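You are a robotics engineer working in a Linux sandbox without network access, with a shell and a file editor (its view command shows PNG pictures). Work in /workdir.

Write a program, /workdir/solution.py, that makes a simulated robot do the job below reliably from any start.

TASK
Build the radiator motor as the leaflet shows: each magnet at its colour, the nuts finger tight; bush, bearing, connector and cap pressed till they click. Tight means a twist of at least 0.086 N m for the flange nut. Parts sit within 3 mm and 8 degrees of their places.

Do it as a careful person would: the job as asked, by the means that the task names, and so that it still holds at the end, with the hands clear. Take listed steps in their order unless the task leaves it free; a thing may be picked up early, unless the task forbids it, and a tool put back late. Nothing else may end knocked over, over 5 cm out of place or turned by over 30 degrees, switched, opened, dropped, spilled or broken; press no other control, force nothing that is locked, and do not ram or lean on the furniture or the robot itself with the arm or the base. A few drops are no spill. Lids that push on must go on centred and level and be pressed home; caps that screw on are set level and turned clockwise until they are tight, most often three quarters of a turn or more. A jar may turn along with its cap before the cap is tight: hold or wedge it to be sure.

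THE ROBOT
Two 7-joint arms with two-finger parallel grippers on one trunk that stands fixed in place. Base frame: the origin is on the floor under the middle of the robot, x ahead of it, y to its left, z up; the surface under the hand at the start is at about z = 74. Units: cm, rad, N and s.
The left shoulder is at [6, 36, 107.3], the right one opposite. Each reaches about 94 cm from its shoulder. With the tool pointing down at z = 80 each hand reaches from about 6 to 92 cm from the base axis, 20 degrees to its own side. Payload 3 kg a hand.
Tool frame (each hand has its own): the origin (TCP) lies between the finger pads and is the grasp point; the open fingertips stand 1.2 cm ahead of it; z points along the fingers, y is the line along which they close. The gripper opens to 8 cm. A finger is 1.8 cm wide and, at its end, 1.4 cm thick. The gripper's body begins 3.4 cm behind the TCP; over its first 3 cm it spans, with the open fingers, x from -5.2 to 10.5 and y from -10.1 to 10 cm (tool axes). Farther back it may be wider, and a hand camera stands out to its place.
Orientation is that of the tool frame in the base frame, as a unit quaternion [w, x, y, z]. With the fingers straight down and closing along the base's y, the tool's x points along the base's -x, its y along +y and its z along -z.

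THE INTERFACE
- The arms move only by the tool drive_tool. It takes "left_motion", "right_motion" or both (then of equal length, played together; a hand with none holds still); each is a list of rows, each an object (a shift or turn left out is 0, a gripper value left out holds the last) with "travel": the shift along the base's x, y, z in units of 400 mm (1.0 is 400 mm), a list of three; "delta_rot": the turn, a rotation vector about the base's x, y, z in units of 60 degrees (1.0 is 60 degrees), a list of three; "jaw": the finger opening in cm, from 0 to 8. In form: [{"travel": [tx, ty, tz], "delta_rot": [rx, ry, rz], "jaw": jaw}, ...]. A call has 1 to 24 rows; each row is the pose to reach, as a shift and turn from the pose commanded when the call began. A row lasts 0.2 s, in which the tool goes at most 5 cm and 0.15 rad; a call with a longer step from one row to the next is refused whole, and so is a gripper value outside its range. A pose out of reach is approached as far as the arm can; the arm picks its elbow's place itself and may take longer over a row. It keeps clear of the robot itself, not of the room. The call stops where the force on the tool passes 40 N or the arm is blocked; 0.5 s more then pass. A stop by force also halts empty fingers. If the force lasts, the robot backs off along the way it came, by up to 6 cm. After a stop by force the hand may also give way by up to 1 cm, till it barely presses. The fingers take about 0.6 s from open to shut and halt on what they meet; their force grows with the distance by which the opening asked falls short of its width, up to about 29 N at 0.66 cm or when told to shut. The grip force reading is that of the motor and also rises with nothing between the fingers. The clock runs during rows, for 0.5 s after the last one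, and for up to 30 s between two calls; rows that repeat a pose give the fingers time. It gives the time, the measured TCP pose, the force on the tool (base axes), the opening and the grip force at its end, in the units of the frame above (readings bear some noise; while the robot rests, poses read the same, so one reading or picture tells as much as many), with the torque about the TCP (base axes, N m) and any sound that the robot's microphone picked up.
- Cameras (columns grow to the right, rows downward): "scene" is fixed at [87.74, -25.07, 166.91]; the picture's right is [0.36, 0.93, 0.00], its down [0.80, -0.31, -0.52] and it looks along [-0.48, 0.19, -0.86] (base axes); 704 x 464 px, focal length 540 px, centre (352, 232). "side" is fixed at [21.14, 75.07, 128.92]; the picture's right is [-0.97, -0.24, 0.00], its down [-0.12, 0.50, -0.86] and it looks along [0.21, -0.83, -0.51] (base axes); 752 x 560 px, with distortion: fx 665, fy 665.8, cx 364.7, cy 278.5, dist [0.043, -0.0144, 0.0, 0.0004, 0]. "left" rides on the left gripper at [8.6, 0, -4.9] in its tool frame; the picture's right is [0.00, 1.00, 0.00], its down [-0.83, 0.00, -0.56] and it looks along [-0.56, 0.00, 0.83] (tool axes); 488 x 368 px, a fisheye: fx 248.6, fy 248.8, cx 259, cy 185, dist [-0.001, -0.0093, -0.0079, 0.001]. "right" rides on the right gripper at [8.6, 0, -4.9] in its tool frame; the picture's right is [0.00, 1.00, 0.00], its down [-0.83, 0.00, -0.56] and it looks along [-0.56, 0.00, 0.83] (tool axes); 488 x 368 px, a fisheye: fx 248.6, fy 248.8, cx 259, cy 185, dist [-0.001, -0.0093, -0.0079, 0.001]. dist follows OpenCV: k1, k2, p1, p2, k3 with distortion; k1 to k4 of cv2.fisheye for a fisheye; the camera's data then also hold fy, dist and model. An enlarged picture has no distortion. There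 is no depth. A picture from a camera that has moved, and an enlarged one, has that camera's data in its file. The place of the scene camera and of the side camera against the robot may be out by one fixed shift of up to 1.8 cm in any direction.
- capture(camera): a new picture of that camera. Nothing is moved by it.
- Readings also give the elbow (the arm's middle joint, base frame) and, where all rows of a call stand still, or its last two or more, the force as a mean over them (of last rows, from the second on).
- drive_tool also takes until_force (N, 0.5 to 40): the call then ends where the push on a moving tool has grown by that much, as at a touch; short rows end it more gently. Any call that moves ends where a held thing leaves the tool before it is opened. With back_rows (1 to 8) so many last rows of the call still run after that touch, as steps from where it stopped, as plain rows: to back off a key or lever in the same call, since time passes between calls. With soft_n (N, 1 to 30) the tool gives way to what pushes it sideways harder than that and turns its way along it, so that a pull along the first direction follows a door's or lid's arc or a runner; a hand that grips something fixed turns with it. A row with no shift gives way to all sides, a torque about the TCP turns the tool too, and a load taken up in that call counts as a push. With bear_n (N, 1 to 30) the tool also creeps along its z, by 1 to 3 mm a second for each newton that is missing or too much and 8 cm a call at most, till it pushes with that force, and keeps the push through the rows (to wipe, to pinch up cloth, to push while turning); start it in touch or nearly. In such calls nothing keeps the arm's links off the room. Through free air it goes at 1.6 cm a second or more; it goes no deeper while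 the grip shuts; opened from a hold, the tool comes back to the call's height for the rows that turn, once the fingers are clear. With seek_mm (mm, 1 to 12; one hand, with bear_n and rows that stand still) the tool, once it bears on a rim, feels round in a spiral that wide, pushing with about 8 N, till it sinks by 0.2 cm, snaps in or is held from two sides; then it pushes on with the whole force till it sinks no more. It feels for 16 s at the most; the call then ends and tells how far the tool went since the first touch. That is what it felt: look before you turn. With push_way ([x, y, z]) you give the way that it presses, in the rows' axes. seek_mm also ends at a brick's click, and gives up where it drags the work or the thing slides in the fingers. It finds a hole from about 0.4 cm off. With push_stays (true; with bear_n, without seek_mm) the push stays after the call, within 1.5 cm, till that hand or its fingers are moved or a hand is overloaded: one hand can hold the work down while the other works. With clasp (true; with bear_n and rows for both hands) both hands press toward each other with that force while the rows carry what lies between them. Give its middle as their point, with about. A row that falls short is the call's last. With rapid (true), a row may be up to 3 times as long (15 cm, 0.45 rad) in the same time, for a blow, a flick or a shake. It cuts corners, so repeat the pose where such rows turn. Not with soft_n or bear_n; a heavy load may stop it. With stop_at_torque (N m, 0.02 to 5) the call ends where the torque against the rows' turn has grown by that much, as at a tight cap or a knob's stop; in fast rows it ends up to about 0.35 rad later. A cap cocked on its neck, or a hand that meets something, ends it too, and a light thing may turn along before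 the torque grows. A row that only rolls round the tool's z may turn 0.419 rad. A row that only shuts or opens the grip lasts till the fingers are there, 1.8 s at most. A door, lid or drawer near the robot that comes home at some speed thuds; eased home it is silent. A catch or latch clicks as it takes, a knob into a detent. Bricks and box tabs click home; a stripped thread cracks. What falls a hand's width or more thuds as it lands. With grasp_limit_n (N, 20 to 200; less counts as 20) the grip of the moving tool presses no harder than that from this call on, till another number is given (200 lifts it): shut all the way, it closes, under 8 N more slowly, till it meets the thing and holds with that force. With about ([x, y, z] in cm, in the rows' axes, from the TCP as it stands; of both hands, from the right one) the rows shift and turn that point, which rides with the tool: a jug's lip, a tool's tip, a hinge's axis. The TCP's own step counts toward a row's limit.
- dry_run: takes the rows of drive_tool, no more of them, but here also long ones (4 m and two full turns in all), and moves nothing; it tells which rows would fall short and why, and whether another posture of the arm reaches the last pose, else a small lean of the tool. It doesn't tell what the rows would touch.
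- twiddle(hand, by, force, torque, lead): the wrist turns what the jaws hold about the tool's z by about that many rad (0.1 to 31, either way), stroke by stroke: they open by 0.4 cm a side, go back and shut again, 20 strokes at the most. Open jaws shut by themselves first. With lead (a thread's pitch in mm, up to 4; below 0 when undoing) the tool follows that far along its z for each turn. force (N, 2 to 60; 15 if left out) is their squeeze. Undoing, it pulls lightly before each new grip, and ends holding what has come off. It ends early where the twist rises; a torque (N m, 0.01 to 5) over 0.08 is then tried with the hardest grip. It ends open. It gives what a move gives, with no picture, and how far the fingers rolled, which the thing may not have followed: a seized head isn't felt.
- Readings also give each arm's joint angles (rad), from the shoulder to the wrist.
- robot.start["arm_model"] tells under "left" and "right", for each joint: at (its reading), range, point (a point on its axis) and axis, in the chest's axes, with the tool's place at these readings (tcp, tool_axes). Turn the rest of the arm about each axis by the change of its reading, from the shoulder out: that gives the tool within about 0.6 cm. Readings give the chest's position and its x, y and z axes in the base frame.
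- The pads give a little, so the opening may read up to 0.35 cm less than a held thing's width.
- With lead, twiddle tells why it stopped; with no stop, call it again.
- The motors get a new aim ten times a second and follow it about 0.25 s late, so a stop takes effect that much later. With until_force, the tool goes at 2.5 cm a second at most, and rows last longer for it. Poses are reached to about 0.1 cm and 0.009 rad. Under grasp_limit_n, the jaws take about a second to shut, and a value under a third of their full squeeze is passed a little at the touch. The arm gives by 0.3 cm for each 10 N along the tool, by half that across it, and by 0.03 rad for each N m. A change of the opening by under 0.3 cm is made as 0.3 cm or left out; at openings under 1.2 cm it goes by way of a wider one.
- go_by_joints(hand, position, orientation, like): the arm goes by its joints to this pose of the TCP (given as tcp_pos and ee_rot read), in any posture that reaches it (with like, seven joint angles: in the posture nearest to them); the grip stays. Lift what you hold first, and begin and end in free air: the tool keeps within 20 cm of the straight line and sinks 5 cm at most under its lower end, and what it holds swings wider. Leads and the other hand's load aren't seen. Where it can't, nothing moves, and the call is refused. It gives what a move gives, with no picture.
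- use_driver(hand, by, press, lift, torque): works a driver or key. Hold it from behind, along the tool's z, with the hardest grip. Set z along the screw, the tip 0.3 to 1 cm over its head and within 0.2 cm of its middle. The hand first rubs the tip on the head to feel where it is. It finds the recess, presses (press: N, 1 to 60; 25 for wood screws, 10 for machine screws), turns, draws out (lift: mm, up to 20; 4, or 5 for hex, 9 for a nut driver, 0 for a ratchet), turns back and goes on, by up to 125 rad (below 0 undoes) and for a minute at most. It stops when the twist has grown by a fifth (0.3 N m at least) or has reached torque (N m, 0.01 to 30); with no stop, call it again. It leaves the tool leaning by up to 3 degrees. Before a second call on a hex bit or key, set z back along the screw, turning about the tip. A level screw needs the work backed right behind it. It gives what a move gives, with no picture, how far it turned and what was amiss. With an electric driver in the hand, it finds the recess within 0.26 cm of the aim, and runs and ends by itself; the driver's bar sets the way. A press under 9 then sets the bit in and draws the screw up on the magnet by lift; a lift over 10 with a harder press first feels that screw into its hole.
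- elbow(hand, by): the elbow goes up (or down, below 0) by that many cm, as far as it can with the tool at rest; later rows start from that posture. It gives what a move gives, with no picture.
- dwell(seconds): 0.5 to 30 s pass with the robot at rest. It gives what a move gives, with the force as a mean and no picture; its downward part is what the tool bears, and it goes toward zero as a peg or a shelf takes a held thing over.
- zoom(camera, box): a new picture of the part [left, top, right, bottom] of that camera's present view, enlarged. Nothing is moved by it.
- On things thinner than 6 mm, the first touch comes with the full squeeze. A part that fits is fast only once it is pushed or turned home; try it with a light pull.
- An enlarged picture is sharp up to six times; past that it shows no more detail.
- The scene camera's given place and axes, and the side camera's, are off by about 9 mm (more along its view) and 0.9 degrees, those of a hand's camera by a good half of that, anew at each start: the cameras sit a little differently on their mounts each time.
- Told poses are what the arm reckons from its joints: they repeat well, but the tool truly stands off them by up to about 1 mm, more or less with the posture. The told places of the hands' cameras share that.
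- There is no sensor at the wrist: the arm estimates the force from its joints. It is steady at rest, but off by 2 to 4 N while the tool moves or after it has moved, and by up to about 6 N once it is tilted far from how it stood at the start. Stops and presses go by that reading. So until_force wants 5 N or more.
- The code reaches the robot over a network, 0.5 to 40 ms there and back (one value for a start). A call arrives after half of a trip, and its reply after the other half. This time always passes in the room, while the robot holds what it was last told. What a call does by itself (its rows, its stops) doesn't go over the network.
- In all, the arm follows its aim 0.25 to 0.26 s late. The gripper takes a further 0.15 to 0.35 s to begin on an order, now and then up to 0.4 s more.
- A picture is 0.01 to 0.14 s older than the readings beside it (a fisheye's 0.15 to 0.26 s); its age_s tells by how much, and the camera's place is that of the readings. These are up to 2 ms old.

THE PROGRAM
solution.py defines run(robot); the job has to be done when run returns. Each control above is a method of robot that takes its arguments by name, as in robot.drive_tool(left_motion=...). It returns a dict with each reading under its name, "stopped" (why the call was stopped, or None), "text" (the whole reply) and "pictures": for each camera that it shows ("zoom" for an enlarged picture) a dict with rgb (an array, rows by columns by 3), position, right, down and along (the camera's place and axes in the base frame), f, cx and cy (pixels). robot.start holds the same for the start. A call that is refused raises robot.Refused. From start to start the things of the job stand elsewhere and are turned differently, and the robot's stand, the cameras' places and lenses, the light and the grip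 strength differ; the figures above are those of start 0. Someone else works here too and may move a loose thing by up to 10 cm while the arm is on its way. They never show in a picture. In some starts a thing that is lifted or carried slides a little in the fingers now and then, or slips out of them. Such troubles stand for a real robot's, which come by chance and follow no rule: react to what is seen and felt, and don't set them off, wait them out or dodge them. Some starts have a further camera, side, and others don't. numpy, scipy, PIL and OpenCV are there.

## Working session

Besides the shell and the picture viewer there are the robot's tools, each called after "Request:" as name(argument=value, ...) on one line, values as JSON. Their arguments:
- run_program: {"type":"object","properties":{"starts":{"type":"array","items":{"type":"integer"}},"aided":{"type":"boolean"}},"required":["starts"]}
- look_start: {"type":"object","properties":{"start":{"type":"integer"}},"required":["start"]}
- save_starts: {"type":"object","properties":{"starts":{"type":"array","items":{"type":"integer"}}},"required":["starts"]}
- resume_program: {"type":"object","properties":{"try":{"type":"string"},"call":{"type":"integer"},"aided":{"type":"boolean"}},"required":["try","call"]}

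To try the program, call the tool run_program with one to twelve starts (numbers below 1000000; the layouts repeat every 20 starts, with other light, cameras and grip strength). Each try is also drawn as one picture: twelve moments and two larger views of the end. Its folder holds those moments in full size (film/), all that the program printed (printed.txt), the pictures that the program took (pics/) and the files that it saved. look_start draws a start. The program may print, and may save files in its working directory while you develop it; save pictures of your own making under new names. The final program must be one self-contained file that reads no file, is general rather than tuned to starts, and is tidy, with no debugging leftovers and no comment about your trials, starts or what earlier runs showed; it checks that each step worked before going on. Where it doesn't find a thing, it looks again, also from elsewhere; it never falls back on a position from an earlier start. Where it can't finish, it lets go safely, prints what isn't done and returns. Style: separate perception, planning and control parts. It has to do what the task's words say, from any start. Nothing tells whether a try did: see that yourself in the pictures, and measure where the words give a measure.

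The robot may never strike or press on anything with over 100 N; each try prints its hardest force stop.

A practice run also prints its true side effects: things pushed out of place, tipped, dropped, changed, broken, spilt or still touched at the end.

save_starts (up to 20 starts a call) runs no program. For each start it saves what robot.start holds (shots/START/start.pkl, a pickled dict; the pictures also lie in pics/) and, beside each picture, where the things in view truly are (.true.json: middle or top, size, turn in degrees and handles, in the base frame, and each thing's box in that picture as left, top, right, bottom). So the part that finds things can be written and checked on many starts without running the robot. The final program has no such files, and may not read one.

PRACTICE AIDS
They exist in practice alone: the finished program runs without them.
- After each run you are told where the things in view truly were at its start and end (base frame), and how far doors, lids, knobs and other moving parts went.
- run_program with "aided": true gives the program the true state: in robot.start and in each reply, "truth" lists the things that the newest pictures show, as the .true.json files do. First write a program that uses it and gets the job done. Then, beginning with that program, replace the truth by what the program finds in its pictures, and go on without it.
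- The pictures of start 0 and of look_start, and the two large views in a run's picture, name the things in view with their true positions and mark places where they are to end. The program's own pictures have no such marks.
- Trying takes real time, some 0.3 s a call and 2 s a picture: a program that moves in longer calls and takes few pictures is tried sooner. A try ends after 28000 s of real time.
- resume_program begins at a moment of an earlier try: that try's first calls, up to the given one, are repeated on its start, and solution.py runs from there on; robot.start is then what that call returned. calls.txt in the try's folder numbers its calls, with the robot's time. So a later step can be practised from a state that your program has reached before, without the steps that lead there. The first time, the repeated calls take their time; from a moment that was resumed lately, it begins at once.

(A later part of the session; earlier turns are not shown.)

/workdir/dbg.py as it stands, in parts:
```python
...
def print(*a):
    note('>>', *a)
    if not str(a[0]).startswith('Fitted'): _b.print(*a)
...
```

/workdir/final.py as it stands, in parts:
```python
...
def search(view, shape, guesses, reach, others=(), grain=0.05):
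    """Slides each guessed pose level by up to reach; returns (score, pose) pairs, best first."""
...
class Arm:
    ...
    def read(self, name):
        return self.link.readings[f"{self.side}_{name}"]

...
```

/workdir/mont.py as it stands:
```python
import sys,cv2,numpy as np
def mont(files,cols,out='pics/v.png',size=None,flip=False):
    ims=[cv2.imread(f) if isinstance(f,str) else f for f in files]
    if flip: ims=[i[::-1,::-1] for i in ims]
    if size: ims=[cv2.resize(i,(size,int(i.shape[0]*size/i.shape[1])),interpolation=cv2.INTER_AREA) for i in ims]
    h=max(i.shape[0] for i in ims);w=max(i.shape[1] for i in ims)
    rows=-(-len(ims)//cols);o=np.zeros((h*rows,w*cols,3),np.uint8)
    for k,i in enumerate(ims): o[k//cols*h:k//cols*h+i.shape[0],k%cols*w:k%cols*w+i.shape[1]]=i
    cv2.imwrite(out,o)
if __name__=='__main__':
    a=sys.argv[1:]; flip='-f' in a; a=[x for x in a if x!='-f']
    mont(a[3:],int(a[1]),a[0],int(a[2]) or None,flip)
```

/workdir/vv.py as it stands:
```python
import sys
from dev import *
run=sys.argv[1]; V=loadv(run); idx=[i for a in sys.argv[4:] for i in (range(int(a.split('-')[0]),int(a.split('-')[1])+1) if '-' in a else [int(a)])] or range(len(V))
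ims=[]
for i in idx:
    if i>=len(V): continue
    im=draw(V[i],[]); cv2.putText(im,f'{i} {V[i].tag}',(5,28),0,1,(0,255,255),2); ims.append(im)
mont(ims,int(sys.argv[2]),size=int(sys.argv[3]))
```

View /workdir/runs/027_start149/film.png

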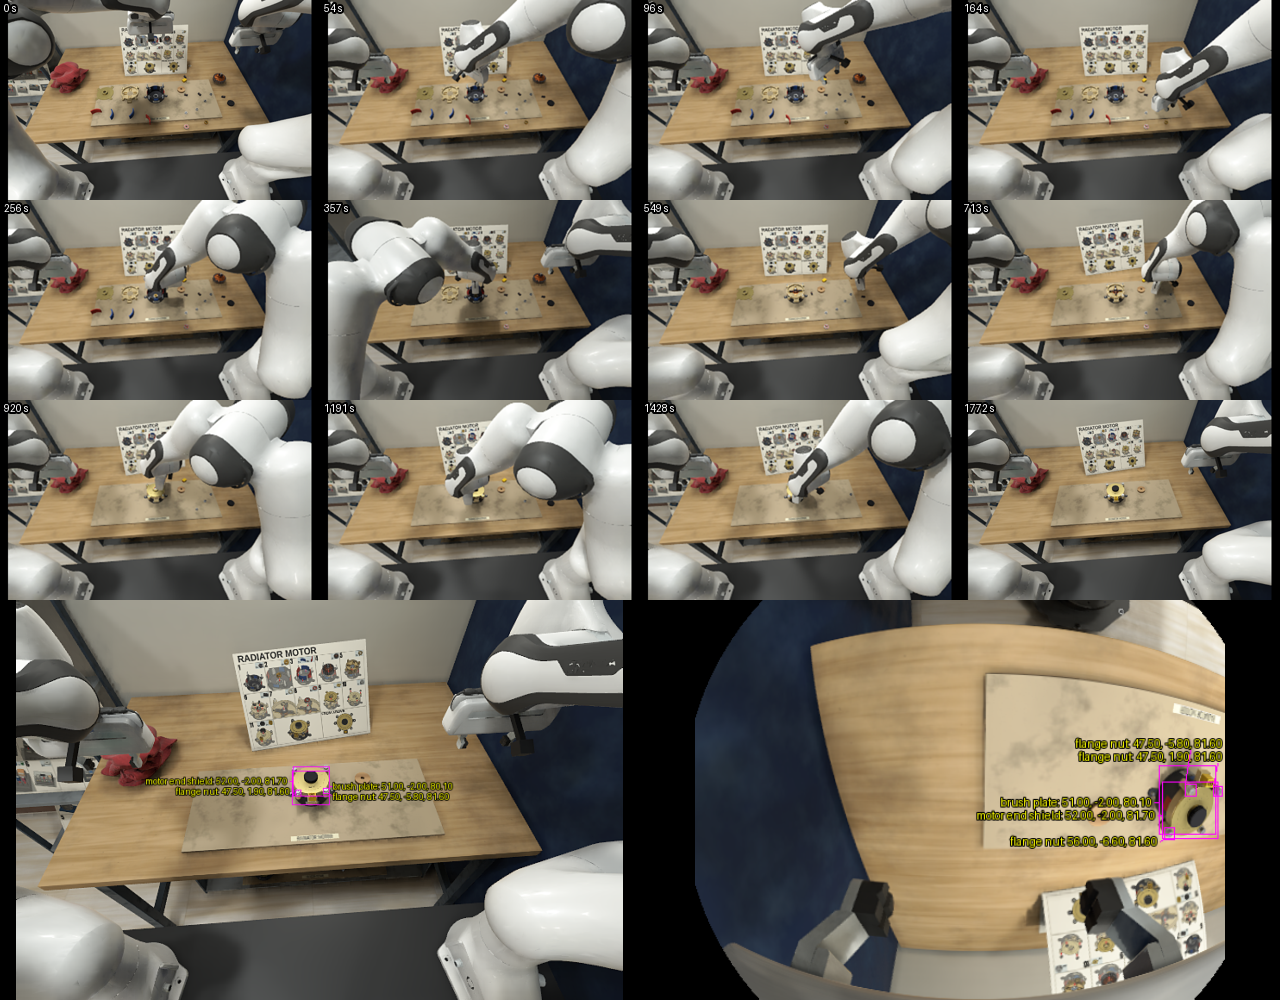

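```bash
cd /workdir && export OMP_NUM_THREADS=1 && python3 vv.py 027_start149 3 420 115 117 122 125 130 131; python3 - <<'P'
import re
s=open('runs/027_start149/replies.txt').read().split('\n#')
for b in s:
    m=re.search(r'\nt: ([\d.]+)',b)
    if m and 540<float(m[1])<720:
        h=b.split('\n')[0]
        g=lambda k:(re.search(k+r': (.*)',b) or [0,''])[1]
        ex=[l for l in b.split('\n')[1:] if not l.startswith(('left_','right_','chest','t:')) and 'joints allow' not in l and l]
        if 'zoom' in h or 'dry_run' in h: continue
        print(h[:48].ljust(48),m[1],g('right_tcp_pos'),g('right_force'),g('right_elbow'),[e[:70] for e in ex])
P
awk -F'[[ ]' '$2>=300 && $2<=410' runs/027_start149/notes.txt | grep -v "no way" | cut -c1-200; head -8 runs/027_start149/notes.txt | cut -c1-200
```

```text
375 drive_tool {'right_motion': (2, [0.0, 0.0, 0 540.7 [51.7, -28.35, 76.86] [0.2, -0.1, -0.7] [26.4, -35.01, 132.79] ['head pan, tilt: [-0.08, 0.913]']
377 drive_tool {'right_motion': (6, [0.0, 0.0, 1 542.6 [51.7, -28.37, 87.61] [0.3, 0.5, -0.7] [17.61, -34.99, 137.8] ['head pan, tilt: [-0.08, 0.913]']
378 drive_tool {'right_motion': (11, [3.02, 26.3 544.7 [54.16, -6.45, 87.57] [-1.0, -0.1, 0.3] [23.11, -28.79, 134.17] ['head pan, tilt: [-0.08, 0.913]', 'heard: thud', 'stopped in row 8 (right hand): the held thing left the tool; the comma']
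380 drive_tool {'right_motion': (14, [-3.75, -32 549.0 [50.4, -38.54, 86.96] [-2.3, 0.0, 0.0] [19.3, -35.8, 137.1] ['head pan, tilt: [-0.08, 0.913]']
381 drive_tool {'right_motion': (2, [0.01, 0.01, 550.0 [50.39, -38.54, 86.21] [-2.2, -1.0, -1.0] [20.0, -35.8, 136.8] ['head pan, tilt: [-0.08, 0.913]']
385 drive_tool {'right_motion': (8, [-1.19, -3.9 553.5 [49.19, -42.48, 86.88] [0.5, 0.7, -0.4] [16.22, -37.8, 138.31] ['head pan, tilt: [-0.08, 0.913]']
386 drive_tool {'right_motion': (5, [0.01, -0.01 555.0 [49.22, -42.49, 79.38] [-0.3, 1.2, -0.5] [22.81, -39.71, 135.09] ['head pan, tilt: [-0.08, 0.913]']
388 drive_tool {'right_motion': (4, [-0.03, -0.0 556.7 [49.14, -42.49, 76.79] [0.2, -0.6, 0.2] [25.0, -40.09, 133.61] ['head pan, tilt: [-0.08, 0.913]']
389 drive_tool {'right_motion': (4, [0.05, -0.01 558.0 [49.22, -42.5, 75.93] [1.0, 0.9, 0.4] [25.71, -40.19, 133.01] ['head pan, tilt: [-0.08, 0.913]']
390 drive_tool {'right_motion': (2, [0.0, 0.0, 0 559.5 [49.26, -42.48, 75.95] [-0.1, 0.2, -1.6] [25.71, -40.41, 132.97] ['head pan, tilt: [-0.08, 0.913]']
391 drive_tool {'right_motion': (2, [0.0, 0.0, 0 560.4 [49.26, -42.48, 75.95] [-0.1, 0.1, -1.5] [25.71, -40.41, 132.97] ['head pan, tilt: [-0.08, 0.913]']
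393 drive_tool {'right_motion': (6, [0.0, 0.0, 1 562.3 [49.26, -42.47, 87.52] [0.3, 1.2, -1.2] [15.68, -37.8, 138.41] ['head pan, tilt: [-0.08, 0.913]']
394 drive_tool {'right_motion': (15, [5.46, 40.4 565.9 [54.77, -2.06, 87.55] [1.0, 0.1, 0.3] [24.2, -26.89, 132.82] ['head pan, tilt: [-0.08, 0.913]']
395 drive_tool {'right_motion': (4, [-0.05, 0.04 567.2 [54.67, -2.02, 83.86] [0.0, -1.0, -0.1] [25.9, -26.12, 131.31] ['head pan, tilt: [-0.08, 0.913]']
398 drive_tool {'right_motion': (1, [0.4, -0.01, 569.9 [55.06, -2.02, 83.0] [-0.4, -0.1, -0.1] [26.49, -25.69, 130.6] ['head pan, tilt: [-0.08, 0.913]']
399 drive_tool {'right_motion': (1, [0.01, -0.0, 570.6 [55.05, -2.03, 83.0] [-0.4, 0.2, 0.1] [26.49, -25.79, 130.58] ['head pan, tilt: [-0.08, 0.913]']
400 drive_tool {'right_motion': (4, [0.0, 0.0, - 571.9 [55.05, -2.02, 82.35] [0.0, 1.0, 0.7] [26.81, -25.7, 130.31] ['head pan, tilt: [-0.08, 0.913]']
401 drive_tool {'right_motion': (1, [-0.28, -0.0 572.6 [54.78, -2.01, 82.32] [0.0, 0.3, 0.3] [26.7, -25.69, 130.4] ['head pan, tilt: [-0.08, 0.913]']
402 drive_tool {'right_motion': (8, [0.0, 0.0, - 574.7 [54.81, -2.01, 81.54] [-0.1, 0.3, 2.2] [27.0, -25.5, 130.0] ['head pan, tilt: [-0.08, 0.913]']
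403 drive_tool {'right_motion': (2, [0.0, 0.0, 0 576.0 [54.81, -2.01, 81.42] [-0.5, 0.2, 0.0] [26.99, -25.5, 129.89] ['head pan, tilt: [-0.08, 0.913]']
404 drive_tool {'right_motion': (5, [0.07, 0.02, 577.5 [54.81, -2.04, 85.96] [-0.2, 0.8, -0.9] [25.0, -26.5, 132.09] ['head pan, tilt: [-0.08, 0.913]']
407 drive_tool {'right_motion': (10, [2.08, -1.2 580.9 [56.9, -3.23, 87.07] [-1.5, -0.9, 0.2] [30.31, -24.29, 125.69] ['head pan, tilt: [-0.08, 0.913]']
411 drive_tool {'right_motion': (6, [-0.49, -5.6 584.3 [56.45, -8.87, 87.06] [-2.8, -0.4, 0.3] [29.3, -27.01, 128.29] ['head pan, tilt: [-0.08, 0.913]']
416 drive_tool {'right_motion': (12, [-2.74, -3. 591.8 [53.69, -12.66, 86.94] [1.1, 1.7, -0.9] [24.2, -37.11, 134.4] ['head pan, tilt: [-0.08, 0.913]']
417 drive_tool {'right_motion': (5, [0.02, -0.02 593.3 [53.74, -12.64, 79.94] [-1.2, 1.5, 0.7] [28.89, -37.29, 130.62] ['head pan, tilt: [-0.08, 0.913]']
419 drive_tool {'right_motion': (4, [-0.27, 0.66 595.5 [53.51, -12.03, 77.84] [-0.1, 0.0, -0.3] [29.79, -35.59, 129.71] ['head pan, tilt: [-0.08, 0.913]']
420 drive_tool {'right_motion': (1, [-0.04, 0.05 596.2 [53.48, -11.94, 77.73] [0.7, 0.4, -1.5] [29.69, -35.1, 129.7] ['head pan, tilt: [-0.08, 0.913]']
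421 drive_tool {'right_motion': (1, [-0.01, -0.0 597.1 [53.38, -12.01, 77.82] [1.3, 1.1, -0.9] [29.71, -35.51, 129.7] ['head pan, tilt: [-0.08, 0.913]']
422 drive_tool {'right_motion': (6, [0.04, 0.32, 598.8 [53.41, -11.65, 76.53] [0.6, 0.6, -0.1] [30.5, -35.11, 128.81] ['head pan, tilt: [-0.08, 0.913]']
423 drive_tool {'right_motion': (2, [0.0, 0.0, 0 600.3 [53.48, -11.73, 76.53] [0.1, 1.1, -0.6] [30.5, -35.11, 128.81] ['head pan, tilt: [-0.08, 0.913]']
424 drive_tool {'right_motion': (2, [0.0, 0.0, 0 601.7 [53.48, -11.73, 76.53] [0.2, 1.0, -0.5] [30.5, -35.11, 128.81] ['head pan, tilt: [-0.08, 0.913]']
425 drive_tool {'right_motion': (6, [0.0, 0.0, 1 603.5 [53.44, -11.7, 87.33] [1.6, 0.9, -0.7] [23.6, -36.0, 134.8] ['head pan, tilt: [-0.08, 0.913]']
426 go_by_joints {'hand': 'right', 'position': [ 605.2 [53.41, -11.66, 87.35] [-0.9, -0.6, -0.9] [21.29, -30.61, 135.6] ['head pan, tilt: [-0.08, 0.913]']
427 go_by_joints {'hand': 'right', 'position': [ 606.9 [53.44, -11.67, 87.33] [-0.3, 1.2, 0.7] [19.19, -25.9, 135.4] ['head pan, tilt: [-0.08, 0.913]']
428 drive_tool {'right_motion': (8, [-13.27, 1.7 609.0 [40.16, -10.03, 87.29] [-0.4, 2.8, -0.3] [12.9, -30.21, 138.69] ['head pan, tilt: [-0.08, 0.913]']
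429 drive_tool {'right_motion': (6, [0.01, 0.07, 610.7 [40.19, -9.97, 78.04] [0.5, 0.7, -0.6] [18.5, -22.19, 134.21] ['head pan, tilt: [-0.08, 0.913]']
430 drive_tool {'right_motion': (7, [-0.02, 0.01 612.6 [40.15, -9.89, 76.57] [1.4, 2.1, 1.0] [19.4, -21.3, 133.19] ['head pan, tilt: [-0.08, 0.913]']
431 drive_tool {'right_motion': (2, [0.0, 0.0, 0 613.9 [40.15, -9.9, 76.57] [1.5, 2.3, 1.1] [19.4, -21.3, 133.19] ['head pan, tilt: [-0.08, 0.913]']
432 drive_tool {'right_motion': (4, [-0.01, -0.9 615.2 [40.15, -10.93, 79.91] [0.2, 1.2, 2.8] [17.28, -24.0, 135.5] ['head pan, tilt: [-0.08, 0.913]']
434 drive_tool {'right_motion': (5, [0.0, 0.0, 7 616.9 [40.13, -10.87, 87.01] [0.0, 0.9, 0.0] [12.91, -30.31, 138.69] ['head pan, tilt: [-0.08, 0.913]']
435 drive_tool {'right_motion': (16, [4.19, 0.88 621.5 [44.32, -9.96, 87.18] [-2.4, 0.6, 0.5] [19.01, -23.98, 134.78] ['head pan, tilt: [-0.08, 0.913]']
439 drive_tool {'right_motion': (8, [-4.11, -0.0 626.0 [40.23, -10.0, 86.98] [-0.2, 1.3, 0.0] [13.3, -29.39, 138.5] ['head pan, tilt: [-0.08, 0.913]']
440 drive_tool {'right_motion': (5, [-0.02, 0.01 627.5 [40.22, -10.06, 80.16] [-1.1, 0.7, -0.1] [16.2, -22.99, 135.48] ['head pan, tilt: [-0.08, 0.913]']
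442 drive_tool {'right_motion': (4, [0.0, 0.05,  629.6 [40.22, -9.99, 77.73] [0.7, 0.6, -0.5] [17.69, -21.3, 133.98] ['head pan, tilt: [-0.08, 0.913]']
443 drive_tool {'right_motion': (4, [0.0, -0.02, 630.9 [40.19, -9.98, 76.82] [-1.4, 1.6, -0.4] [18.3, -20.81, 133.51] ['head pan, tilt: [-0.08, 0.913]']
444 drive_tool {'right_motion': (2, [0.0, 0.0, 0 632.4 [40.19, -9.98, 76.82] [-1.3, 1.8, -0.3] [18.3, -20.81, 133.51] ['head pan, tilt: [-0.08, 0.913]']
445 drive_tool {'right_motion': (2, [0.0, 0.0, 0 633.4 [40.19, -9.98, 76.82] [-1.3, 1.5, -0.3] [18.3, -20.81, 133.51] ['head pan, tilt: [-0.08, 0.913]']
447 drive_tool {'right_motion': (6, [0.0, 0.0, 1 635.2 [40.16, -10.03, 87.44] [0.2, -0.1, -0.8] [13.01, -29.88, 138.6] ['head pan, tilt: [-0.08, 0.913]']
448 drive_tool {'right_motion': (7, [9.43, 8.07, 637.1 [49.68, -1.91, 87.6] [-0.4, 0.4, 0.4] [16.9, -21.41, 134.4] ['head pan, tilt: [-0.08, 0.913]']
449 drive_tool {'right_motion': (4, [-0.09, -0.0 638.5 [49.53, -1.99, 83.92] [1.0, 0.4, -0.3] [18.11, -19.71, 132.89] ['head pan, tilt: [-0.08, 0.913]']
452 drive_tool {'right_motion': (1, [-0.16, 0.02 641.0 [49.35, -2.0, 82.99] [0.7, 0.8, -0.4] [18.1, -19.21, 132.5] ['head pan, tilt: [-0.08, 0.913]']
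453 drive_tool {'right_motion': (4, [0.0, 0.0, - 642.3 [49.43, -1.98, 82.35] [-0.1, 0.1, 0.9] [18.38, -18.88, 132.2] ['head pan, tilt: [-0.08, 0.913]']
454 drive_tool {'right_motion': (1, [0.24, 0.01, 643.0 [49.63, -1.97, 82.36] [0.4, 0.7, 0.5] [18.6, -18.9, 132.1] ['head pan, tilt: [-0.08, 0.913]']
455 drive_tool {'right_motion': (1, [0.04, -0.0, 643.7 [49.66, -1.9, 82.36] [0.7, 0.3, -0.6] [18.52, -18.8, 132.09] ['head pan, tilt: [-0.08, 0.913]']
456 drive_tool {'right_motion': (1, [0.01, -0.06 644.4 [49.71, -1.95, 82.34] [0.4, 0.4, -0.9] [18.62, -18.89, 132.1] ['head pan, tilt: [-0.08, 0.913]']
457 drive_tool {'right_motion': (1, [-0.03, -0.0 645.1 [49.71, -1.95, 82.34] [0.2, 0.2, -0.8] [18.62, -18.89, 132.1] ['head pan, tilt: [-0.08, 0.913]']
458 drive_tool {'right_motion': (8, [0.0, 0.0, - 647.2 [49.71, -1.96, 81.65] [-0.3, -1.1, 4.1] [18.88, -18.6, 131.7] ['head pan, tilt: [-0.08, 0.913]']
459 drive_tool {'right_motion': (2, [0.0, 0.0, 0 648.5 [49.68, -2.04, 81.48] [0.3, -0.6, 1.1] [18.89, -18.49, 131.71] ['head pan, tilt: [-0.08, 0.913]']
460 drive_tool {'right_motion': (5, [-0.12, 0.03 650.0 [49.52, -2.0, 85.94] [-0.3, 0.7, 0.2] [17.3, -20.8, 133.92] ['head pan, tilt: [-0.08, 0.913]']
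463 drive_tool {'right_motion': (14, [28.54, -26 654.1 [78.02, -28.45, 86.98] [-2.7, 1.7, 0.5] [33.91, -28.09, 122.31] ['head pan, tilt: [-0.08, 0.913]']
464 drive_tool {'right_motion': (2, [0.04, 0.05, 655.0 [78.11, -28.37, 86.57] [-2.9, 0.1, -0.7] [33.99, -27.71, 121.91] ['head pan, tilt: [-0.08, 0.913]']
470 drive_tool {'right_motion': (10, [0.81, 0.34 665.2 [78.89, -28.04, 87.01] [-1.2, 2.5, 0.3] [33.8, -31.6, 123.89] ['head pan, tilt: [-0.08, 0.913]']
471 drive_tool {'right_motion': (5, [0.03, 0.01, 666.8 [78.91, -28.03, 78.86] [-0.6, 1.4, 1.8] [35.91, -31.2, 119.5] ['head pan, tilt: [-0.08, 0.913]']
473 drive_tool {'right_motion': (4, [0.06, 0.36, 668.2 [78.98, -27.62, 76.5] [-1.9, -0.3, -0.6] [36.39, -31.0, 117.99] ['head pan, tilt: [-0.08, 0.913]']
474 drive_tool {'right_motion': (4, [0.02, 0.08, 669.6 [79.07, -27.61, 76.14] [-1.6, 1.6, -0.3] [36.5, -31.01, 117.8] ['head pan, tilt: [-0.08, 0.913]', 'stopped in row 4 (right hand): the force on the tool changed by as muc']
475 drive_tool {'right_motion': (4, [-0.19, -0.4 670.9 [78.78, -27.98, 79.0] [1.6, 1.6, -2.0] [35.9, -31.31, 119.7] ['head pan, tilt: [-0.08, 0.913]']
477 drive_tool {'right_motion': (5, [0.0, 0.0, 7 672.5 [78.86, -28.03, 86.9] [1.1, 0.5, -1.1] [33.9, -31.61, 123.79] ['head pan, tilt: [-0.08, 0.913]']
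478 drive_tool {'right_motion': (10, [-0.81, -0. 675.7 [78.06, -28.3, 86.96] [1.4, 0.2, 1.5] [34.0, -27.82, 122.0] ['head pan, tilt: [-0.08, 0.913]']
479 drive_tool {'right_motion': (2, [-0.01, -0.0 676.6 [78.04, -28.29, 86.65] [0.6, 0.9, 1.2] [33.89, -27.7, 122.11] ['head pan, tilt: [-0.08, 0.913]']
484 drive_tool {'right_motion': (8, [0.85, 0.3,  682.4 [78.9, -28.06, 86.95] [-0.5, 0.9, -0.1] [33.5, -30.91, 124.2] ['head pan, tilt: [-0.08, 0.913]']
485 drive_tool {'right_motion': (5, [-0.01, 0.07 683.9 [78.88, -27.93, 78.94] [0.8, -1.0, 0.8] [35.59, -30.3, 119.91] ['head pan, tilt: [-0.08, 0.913]']
487 drive_tool {'right_motion': (4, [0.16, 0.25, 685.3 [78.99, -27.73, 76.43] [-1.0, 0.9, -0.3] [36.19, -30.3, 118.33] ['head pan, tilt: [-0.08, 0.913]']
488 drive_tool {'right_motion': (1, [0.05, 0.05, 686.0 [79.07, -27.71, 76.43] [-0.5, 0.9, -0.6] [36.19, -30.3, 118.33] ['head pan, tilt: [-0.08, 0.913]']
489 drive_tool {'right_motion': (4, [0.04, 0.14, 687.3 [79.11, -27.52, 75.59] [-0.5, 0.3, 2.8] [36.39, -30.32, 117.71] ['head pan, tilt: [-0.08, 0.913]']
490 drive_tool {'right_motion': (1, [-0.0, -0.05 688.0 [79.12, -27.54, 75.53] [0.1, 0.6, 1.4] [36.5, -30.19, 117.49] ['head pan, tilt: [-0.08, 0.913]']
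491 drive_tool {'right_motion': (2, [0.0, 0.0, 0 689.5 [79.12, -27.59, 75.54] [0.5, 1.1, 0.5] [36.49, -30.08, 117.49] ['head pan, tilt: [-0.08, 0.913]']
492 drive_tool {'right_motion': (2, [0.0, 0.0, 0 690.9 [79.12, -27.59, 75.54] [0.4, 1.0, 0.4] [36.49, -30.08, 117.49] ['head pan, tilt: [-0.08, 0.913]']
493 drive_tool {'right_motion': (6, [0.0, 0.0, 1 692.7 [79.06, -27.55, 87.17] [0.0, 0.6, 0.7] [33.49, -30.61, 123.99] ['head pan, tilt: [-0.08, 0.913]']
494 drive_tool {'right_motion': (10, [-22.65, -0 695.3 [56.39, -27.63, 87.29] [-0.6, 0.3, -0.1] [20.2, -32.21, 136.5] ['head pan, tilt: [-0.08, 0.913]']
495 drive_tool {'right_motion': (6, [0.02, 0.04, 697.0 [56.48, -27.55, 77.92] [-1.1, 1.5, 1.3] [26.79, -30.4, 131.88] ['head pan, tilt: [-0.08, 0.913]']
496 drive_tool {'right_motion': (7, [-0.07, -0.0 698.9 [56.46, -27.63, 76.52] [0.9, 2.2, 0.6] [27.7, -30.51, 130.99] ['head pan, tilt: [-0.08, 0.913]']
497 drive_tool {'right_motion': (2, [0.0, 0.0, 0 700.2 [56.37, -27.63, 76.52] [1.3, 2.2, 0.8] [27.7, -30.48, 131.11] ['head pan, tilt: [-0.08, 0.913]']
498 drive_tool {'right_motion': (4, [-0.25, -0.4 701.5 [56.17, -28.05, 79.92] [-0.9, 2.1, 0.3] [25.19, -30.89, 133.2] ['head pan, tilt: [-0.08, 0.913]']
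500 drive_tool {'right_motion': (5, [0.0, 0.0, 7 703.4 [56.11, -28.09, 86.91] [-1.0, 1.3, 1.4] [20.19, -32.3, 136.5] ['head pan, tilt: [-0.08, 0.913]']
501 drive_tool {'right_motion': (7, [2.22, 3.65, 705.7 [58.37, -24.4, 87.03] [-1.9, -1.0, 0.4] [24.6, -25.21, 131.9] ['head pan, tilt: [-0.08, 0.913]']
505 drive_tool {'right_motion': (8, [-2.17, -3.5 709.9 [56.17, -27.97, 86.85] [-0.6, 0.7, -0.4] [20.61, -31.29, 136.09] ['head pan, tilt: [-0.08, 0.913]']
506 drive_tool {'right_motion': (5, [0.03, 0.01, 711.4 [56.26, -27.96, 79.85] [1.0, 0.6, 0.8] [25.31, -29.7, 132.9] ['head pan, tilt: [-0.08, 0.913]']
508 drive_tool {'right_motion': (4, [-0.07, 0.02 712.9 [56.19, -27.89, 77.11] [-0.3, 0.4, -0.5] [27.0, -29.1, 131.29] ['head pan, tilt: [-0.08, 0.913]']
509 drive_tool {'right_motion': (4, [-0.0, -0.05 714.2 [56.15, -27.99, 76.38] [0.1, -0.1, 0.4] [27.51, -29.0, 130.89] ['head pan, tilt: [-0.08, 0.913]']
510 drive_tool {'right_motion': (1, [0.04, 0.05, 714.9 [56.16, -27.89, 76.3] [0.2, 0.5, 1.4] [27.59, -29.2, 130.81] ['head pan, tilt: [-0.08, 0.913]']
511 drive_tool {'right_motion': (1, [0.02, -0.04 715.6 [56.26, -28.0, 76.31] [-0.4, 1.3, 1.6] [27.52, -29.02, 130.8] ['head pan, tilt: [-0.08, 0.913]']
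512 drive_tool {'right_motion': (2, [0.0, 0.0, 0 717.1 [56.26, -27.99, 76.31] [-0.3, 1.2, 1.5] [27.52, -29.02, 130.8] ['head pan, tilt: [-0.08, 0.913]']
513 drive_tool {'right_motion': (2, [0.0, 0.0, 0 718.5 [56.25, -27.99, 76.31] [-0.3, 1.2, 1.6] [27.52, -29.02, 130.8] ['head pan, tilt: [-0.08, 0.913]']
[303 v81] found brush [ 51.7 -20.   75.6] t0 0.85;
[303 v81] top brush [ 51.72 -19.99  75.03   0.     0.    68.94] 0
[307 v82] two brush [ 51.72 -20.    75.05   0.     0.    69.39] [-0.01  0.    0.02  0.    0.    0.45] 0.86
[313 v82] at grasp [-0.01 -0.02  0.04] [-0.9  0.   0. ] [69.39 -0.    0.  ]
[315 v82] shut 0.8 23.6 [-1.8  0.2  0.6]
[320 v83] held [ 0.08 -0.01 -0.02] [-0.91  0.73 -0.33] 0.75
[321 v84] motor [-0.08  0.07  0.06  0.13  0.09 -0.25] 0.58
[328 v84] down 0 [-0.02 -0.01  0.07] [0.4 0.9 1.6] 0.8
[331 v85] motor [-0.06  0.08  0.07 -0.02  0.08 -0.22] 0.62
[331 v85] CHECK brush [ 0.02  0.05  0.01 -0.11  0.06 -2.26] 0.5
[331 v85] >> Fitted: brush.
[339 v88] puzzle [ 64.95 -22.57  75.01] 1.0
[339 v88] found cap [ 75.1 -23.8  76.2] t92 0.39; brush [ 68.  -22.4  74.7] t0 0.82;
[339 v88] top brush [ 67.98 -22.38  74.11   0.     0.    22.06] 0
[343 v89] two brush [ 67.98 -22.37  74.13   0.     0.    22.  ] [-0.    0.01  0.02  0.    0.   -0.06] 0.85
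[345 v89] at grasp [-0.02  0.    0.03] [0.6 1.1 0.3] [22. -0.  0.]
[347 v89] shut 0.8 22.8 [ 0.4  1.5 -0.5]
[352 v90] held [ 0.   -0.02 -0.03] [ 0.44 -1.01  0.7 ] 0.78
[353 v91] motor [-0.05  0.06  0.03  0.02 -0.08 -0.14] 0.58
[357 v91] down 0 [ 0.01 -0.03  0.06] [ 1.1 -0.4  3.1] 0.8
[360 v92] motor [-0.05  0.01  0.01  0.02 -0.04 -0.14] 0.56
[360 v92] CHECK brush [ 0.04 -0.04  0.01 -0.22  0.13  2.68] 0.59
[360 v92] >> Fitted: brush.
[365 v94] found brush [ 51.6 -28.3  75.6] t0 0.80;
[365 v94] top brush [ 51.64 -28.26  75.03   0.     0.    31.99] 0
[369 v95] two brush [ 51.64 -28.26  75.06   0.     0.    31.98] [-0.    0.01  0.03  0.    0.   -0.01] 0.81
[373 v95] at grasp [ 0.02 -0.08 -0.07] [ 0.4  0.2 -0.7] [31.98 -0.    0.  ]
[375 v95] shut 0.8 24.0 [ 0.2 -0.1 -0.7]
[378 v95] >> The brush did not go in: the right arm was stopped: stopped in row 8 (right hand): the held thing left the tool; the commanded pose is now the measured one.
[383 v97] found brush [ 49.2 -42.4  74.7] t0 0.87;
[383 v97] top brush [ 49.22 -42.38  74.12   0.     0.    74.68] 0
[387 v98] two brush [ 49.21 -42.38  74.15   0.     0.    74.59] [-0.    0.01  0.03  0.    0.   -0.08] 0.86
[389 v98] at grasp [-0.01 -0.03 -0.03] [1.  0.9 0.4] [74.59 -0.    0.  ]
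[391 v98] shut 0.8 24.0 [-0.1  0.1 -1.5]
[396 v99] held [ 0.03  0.   -0.02] [ 0.03 -0.66 -1.93] 0.8
[397 v100] motor [ 0.01 -0.02  0.08 -0.18  0.08 -0.14] 0.56
[402 v100] down 0 [0.04 0.01 0.02] [-0.1  0.3  2.2] 0.8
[405 v101] motor [ 0.02 -0.01  0.07 -0.18  0.11 -0.27] 0.6
[405 v101] CHECK brush [-0.    0.01  0.01 -0.01  0.   -4.09] 0.58
[405 v101] >> Fitted: brush.
[409 v103] found brush [ 53.4 -11.6  75.5] t3 0.80;
[12 v4] calibrated left [52.17 -2.06 74.76 -0.14 -0.08  0.14] 0.66
[16 v4] felt True 0.13037171861608954 [-0.6  2.   5.7]
[18 v4] recalibrated left [52.18 -2.05 74.88 -0.16 -0.09  0.13] [ 0.17  0.09 -0.79  0.62 -0.07  0.15]
[29 v8] swung right [17.1, -28.29, 137.1] [ 0.57  0.17  0.06  2.36  0.    0.53 -0.16] [-0.06  0.    0.06  0.   -0.02  0.    0.02] [0.02 0.  ]
[31 v9] calibrated right [52.18 -1.88 75.02  0.01  0.   -0.06] 0.71
[35 v9] felt True -0.0024127929285953087 [-3.  -1.1  7.1]
[37 v9] recalibrated right [52.17 -1.88 75.01  0.01  0.   -0.06] [-0.4   0.14 -0.35  0.39 -0.4   0.3 ]
[37 v9] bench [52.17 -1.88 75.01  0.    0.    0.04] [71.91  0.63 74.56  0.    0.   -0.96] [-0.    0.17  0.13] [1.5707963267948966, 4.71238898038469]
```

View /workdir/pics/v.png

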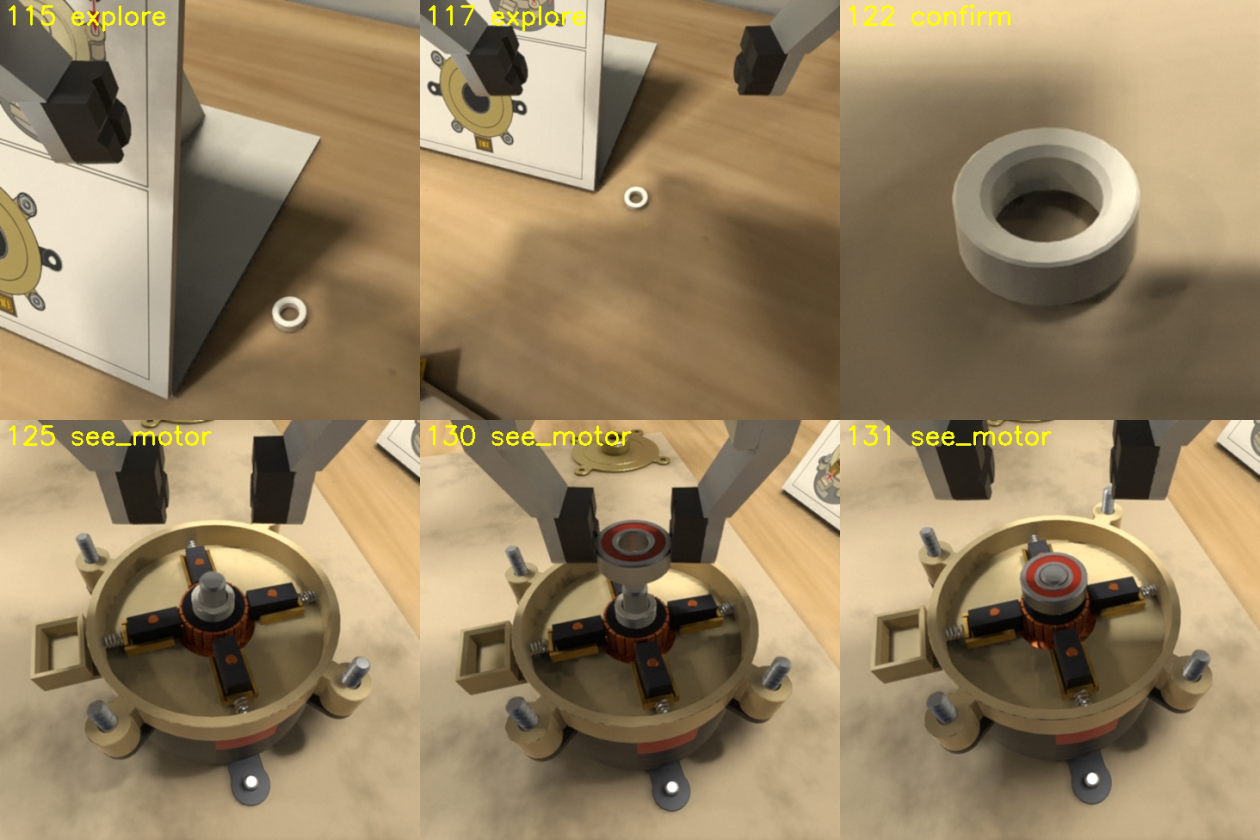

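```bash
cd /workdir && export OMP_NUM_THREADS=1 && ls runs/027_start149/film | head -20; cat dev.py; python3 - <<'P'
import cv2,glob,numpy as np
fs=sorted(glob.glob('runs/027_start149/film/*'))
ims=[]
for f in fs[:12]:
    im=cv2.imread(f); h,w=im.shape[:2]
    c=im[int(h*0.03):int(h*0.6),int(w*0.25):int(w*0.75)]
    c=cv2.resize(c,(350,260)); cv2.putText(c,f.split('/')[-1],(3,14),0,0.5,(0,255,255),1); ims.append(c)
cv2.imwrite('pics/v.png',np.vstack([np.hstack(ims[i:i+4]) for i in (0,4,8)]))
P
```

```text
00_0s.png
01_54s.png
02_96s.png
03_164s.png
04_256s.png
05_357s.png
06_549s.png
07_713s.png
08_920s.png
09_1191s.png
10_1428s.png
11_1772s.png
import glob,pickle,time,sys,os
_src=''.join(open(f).read() for f in sorted(glob.glob('/workdir/src/*.py')))
exec(compile(_src,'ALL','exec'))
from mont import mont
np.set_printoptions(suppress=True,linewidth=200,precision=3)
def load(run,tag=None,hand=None,mount=None):
    out=[]
    for p in pickle.load(open(glob.glob(f'/workdir/runs/{run}*/views.pkl')[0],'rb')):
        if (tag is None or p['tag']==tag) and (hand is None or p['hand']==hand):
            m=MOUNT if mount is None else mount[p['hand']]
            v=View(p,m,p['opening']); v.hand=p['hand']; v.tag=p['tag']; out.append(v)
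    return out
def draw(view,items,others=(),k=1,gain=None,flip=True):
    g=gain or min(2.5,230/np.percentile(view.rgb,97))
    im=np.clip(view.rgb[...,::-1]*g,0,255).astype(np.uint8)
    im=cv2.resize(im,None,fx=k,fy=k,interpolation=cv2.INTER_CUBIC)
    for (shape,T),c in zip(items,[(0,255,0),(255,0,255),(255,255,0),(0,0,255)]*9):
        _,px,_=visible_edges(shape,T,view,others)
        for p in px: cv2.circle(im,tuple(np.round(((p+.5)*k-.5)*16).astype(int)),14,c,-1,cv2.LINE_AA,4)
    return np.ascontiguousarray(im[::-1,::-1]) if flip else im
def profile_map(views,T,rs,zs,angles=None):
    a=np.arange(90)*4*DEG if angles is None else angles
    M=np.zeros((len(zs),len(rs)))
    for v in views:
        for i,z in enumerate(zs):
            P=np.stack([rs[:,None]*np.cos(a),rs[:,None]*np.sin(a),z+0*rs[:,None]*a],-1)
            Q=P+0.01*np.stack([-np.sin(a),np.cos(a),0*a],-1)
            p=v.project(apply(T,P)); n=unit((v.project(apply(T,Q))-p)[...,::-1]*(1,-1))
            gx,gy=(sample(g,p) for g in v.slopes)
            e=edge_strength(gx,gy,n[...,:1],n[...,1:])[1]
            M[i]+=(e/(e+.06)).mean(1)
    return M/len(views)
def profile_peaks(M,rs,zs,n=12):
    pk=np.argwhere((M==ndimage.maximum_filter(M,(9,3))))
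    pk=sorted(pk,key=lambda p:-M[p[0],p[1]])[:n]
    return [(round(float(rs[j]),2),round(float(zs[i]),2),round(float(M[i,j]),2)) for i,j in pk]
def topview(v,T,z,half,res):
    g=np.arange(half,-half,-res)-res/2
    Xg,Yg=np.meshgrid(g,g,indexing='ij')
    im=sample(v.rgb,v.project(apply(T,np.stack([Xg,Yg,0*Xg+z],-1))))
    return np.clip(im[...,::-1]*min(2.5,230/np.percentile(v.rgb,97)),0,255).astype(np.uint8)
def tune(views,build,params,Ts,free=None,mounts=None,slack=0.1,iters=4,pose_spread=(1,1,1,.02,.02,.3),others=()):
    """Fit shape params (dict), poses Ts (dict keyed by view.key) and optionally mounts (dict by hand)."""
    names=list(free if free is not None else params); params=dict(params); keys=list(Ts); hs=list(mounts or [])
    n=len(names)+6*len(keys)+6*len(hs)
    for it in range(iters):
        stage=max(0.02,slack/2**it)
        S=build(**params); D=[build(**{**params,k:params[k]+1e-4}) for k in names]
        R,O,W,SC=[],[],[],[]
        for v in views:
            if mounts: v.set_mount(mounts[v.hand])
            T=Ts[v.key]; eye=apply(inverse(T),v.eye)
            pts,px,nr=visible_edges(S,T,v,others)
            if not len(pts): continue
            allp,_=S.edges(eye); idx=[int(np.argmin(((allp-p)**2).sum(1))) for p in pts]
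            J=np.zeros((len(pts),n))
            for j,d in enumerate(D):
                q=d.edges(eye)[0]
                if len(q)!=len(allp):
                    from scipy.spatial import cKDTree
                    dd,ii=cKDTree(q).query(pts); q=np.where(dd[:,None]<1e-3,q[ii],pts)
                else: q=q[idx]
                J[:,j]=((v.project(apply(T,q))-px)*nr).sum(1)/1e-4
            for j in range(6):
                e=np.eye(6)[j]*1e-4
                J[:,len(names)+6*keys.index(v.key)+j]=((v.project(apply(nudged(T,e),pts))-px)*nr).sum(1)/1e-4
                if mounts: J[:,len(names)+6*len(keys)+6*hs.index(v.hand)+j]=((v.pixels(apply(inverse(v.tool@nudged(mounts[v.hand],e))@T,pts))-px)*nr).sum(1)/1e-4
            sc=v.scale(T[:3,3]); o,s=edge_candidates(v,px,nr,int(max(4,2*stage*sc)))
            R.append(J);O.append(o);W.append(s);SC.append(np.full(len(pts),sc))
        R,O,W,SC=map(np.concatenate,(R,O,W,SC))
        prior=np.diag(1/np.square(np.r_[[0.1]*len(names),list(pose_spread)*len(keys),[.5,.5,.5,.01,.01,.01]*len(hs)]))
        step=np.zeros(n)
        for width in np.geomspace(stage,stage/3,10):
            sg=np.maximum(width*SC,.9); gap=O-(R@step)[:,None]; w=W*np.exp(-.5*(gap/sg[:,None])**2); t=w.sum(1)
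            aim=(w*O).sum(1)/(t+1e-9); A=R*(t/(t+.2)/(2*sg)**2)[:,None]
            step=np.linalg.solve(A.T@R+prior,A.T@aim)
        for j,k in enumerate(names): params[k]+=step[j]
        for j,k in enumerate(keys): Ts[k]=nudged(Ts[k],step[len(names)+6*j:][:6])
        for j,h in enumerate(hs): mounts[h]=nudged(mounts[h],step[len(names)+6*len(keys)+6*j:][:6])
    for v in views:
        if mounts: v.set_mount(mounts[v.hand])
    return {k:round(float(x),3) for k,x in params.items()}
def show(T): return np.r_[T[:3,3],turn_of(T[:3,:3])/DEG].round(2)
def loadv(run):
    out=[]
    with open(glob.glob(f'/workdir/runs/{run}*/views.pks')[0],'rb') as f:
        while True:
            try: p=pickle.load(f)
            except EOFError: break
            if p['rgb'].ndim<3: p['rgb']=cv2.imdecode(p['rgb'],1)
            v=View(p,p['mount'],p['opening'],p['bias']); v.bias=p["bias"]; v.hand=p["hand"]; v.tag=p["tag"]; v.point=p['point']; v.call=p['call']; v.truth=p.get('truth'); out.append(v)
    return out
def loadc(s,run='016'):
    """views with the calibrated mounts, and the bench"""
    V=loadv(f'{run}_start{s}'); f=f'/workdir/cache/cal{run}_{s}.pkl'
    if not os.path.exists(f):
        H=pickle.load(open(glob.glob(f'/workdir/runs/{run}_start{s}/cal.pkl')[0],'rb'))[3]
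        for v in V[:10]: v.set_mount(MOUNT)
        ml,TL,_=calibrate(V[1:5],H); mr,TR,_=calibrate(V[6:10],H)
        pickle.dump((ml,mr,(TR-TL)[:3,3],pose(TR[:3,3],turn(heading(TL[:3,0]+TR[:3,0])*Z))),open(f,'wb'))
    ml,mr,bias,H=pickle.load(open(f,'rb'))
    for v in V:
        if v.hand=='left': v.tool=shifted(v.tool,bias-v.bias)
        v.set_mount(ml if v.hand=='left' else mr)
    return V,H
RIV=[]
def note_rivals(r): RIV.append(r)
def note(*a): print(*a)
def note_drift(*a): pass
def note_leap(lift, arm, target):
    if lift: note('leap', lift, arm.side, target[:3,3].round(), (wrist_angles(target, arm.sign) / DEG).round())
import re as _re
def bench_of(run):
    for l in open(glob.glob(f'/workdir/runs/{run}*/notes.txt')[0]):
        if '] bench ' in l:
            a,b=[np.array(x.split(),float) for x in _re.findall(r'\[([^\]]*)\]',l)[1:3]]
            return Bench(pose(a[:3],turn(a[3:]*DEG)),pose(b[:3],turn(b[3:]*DEG)))
```

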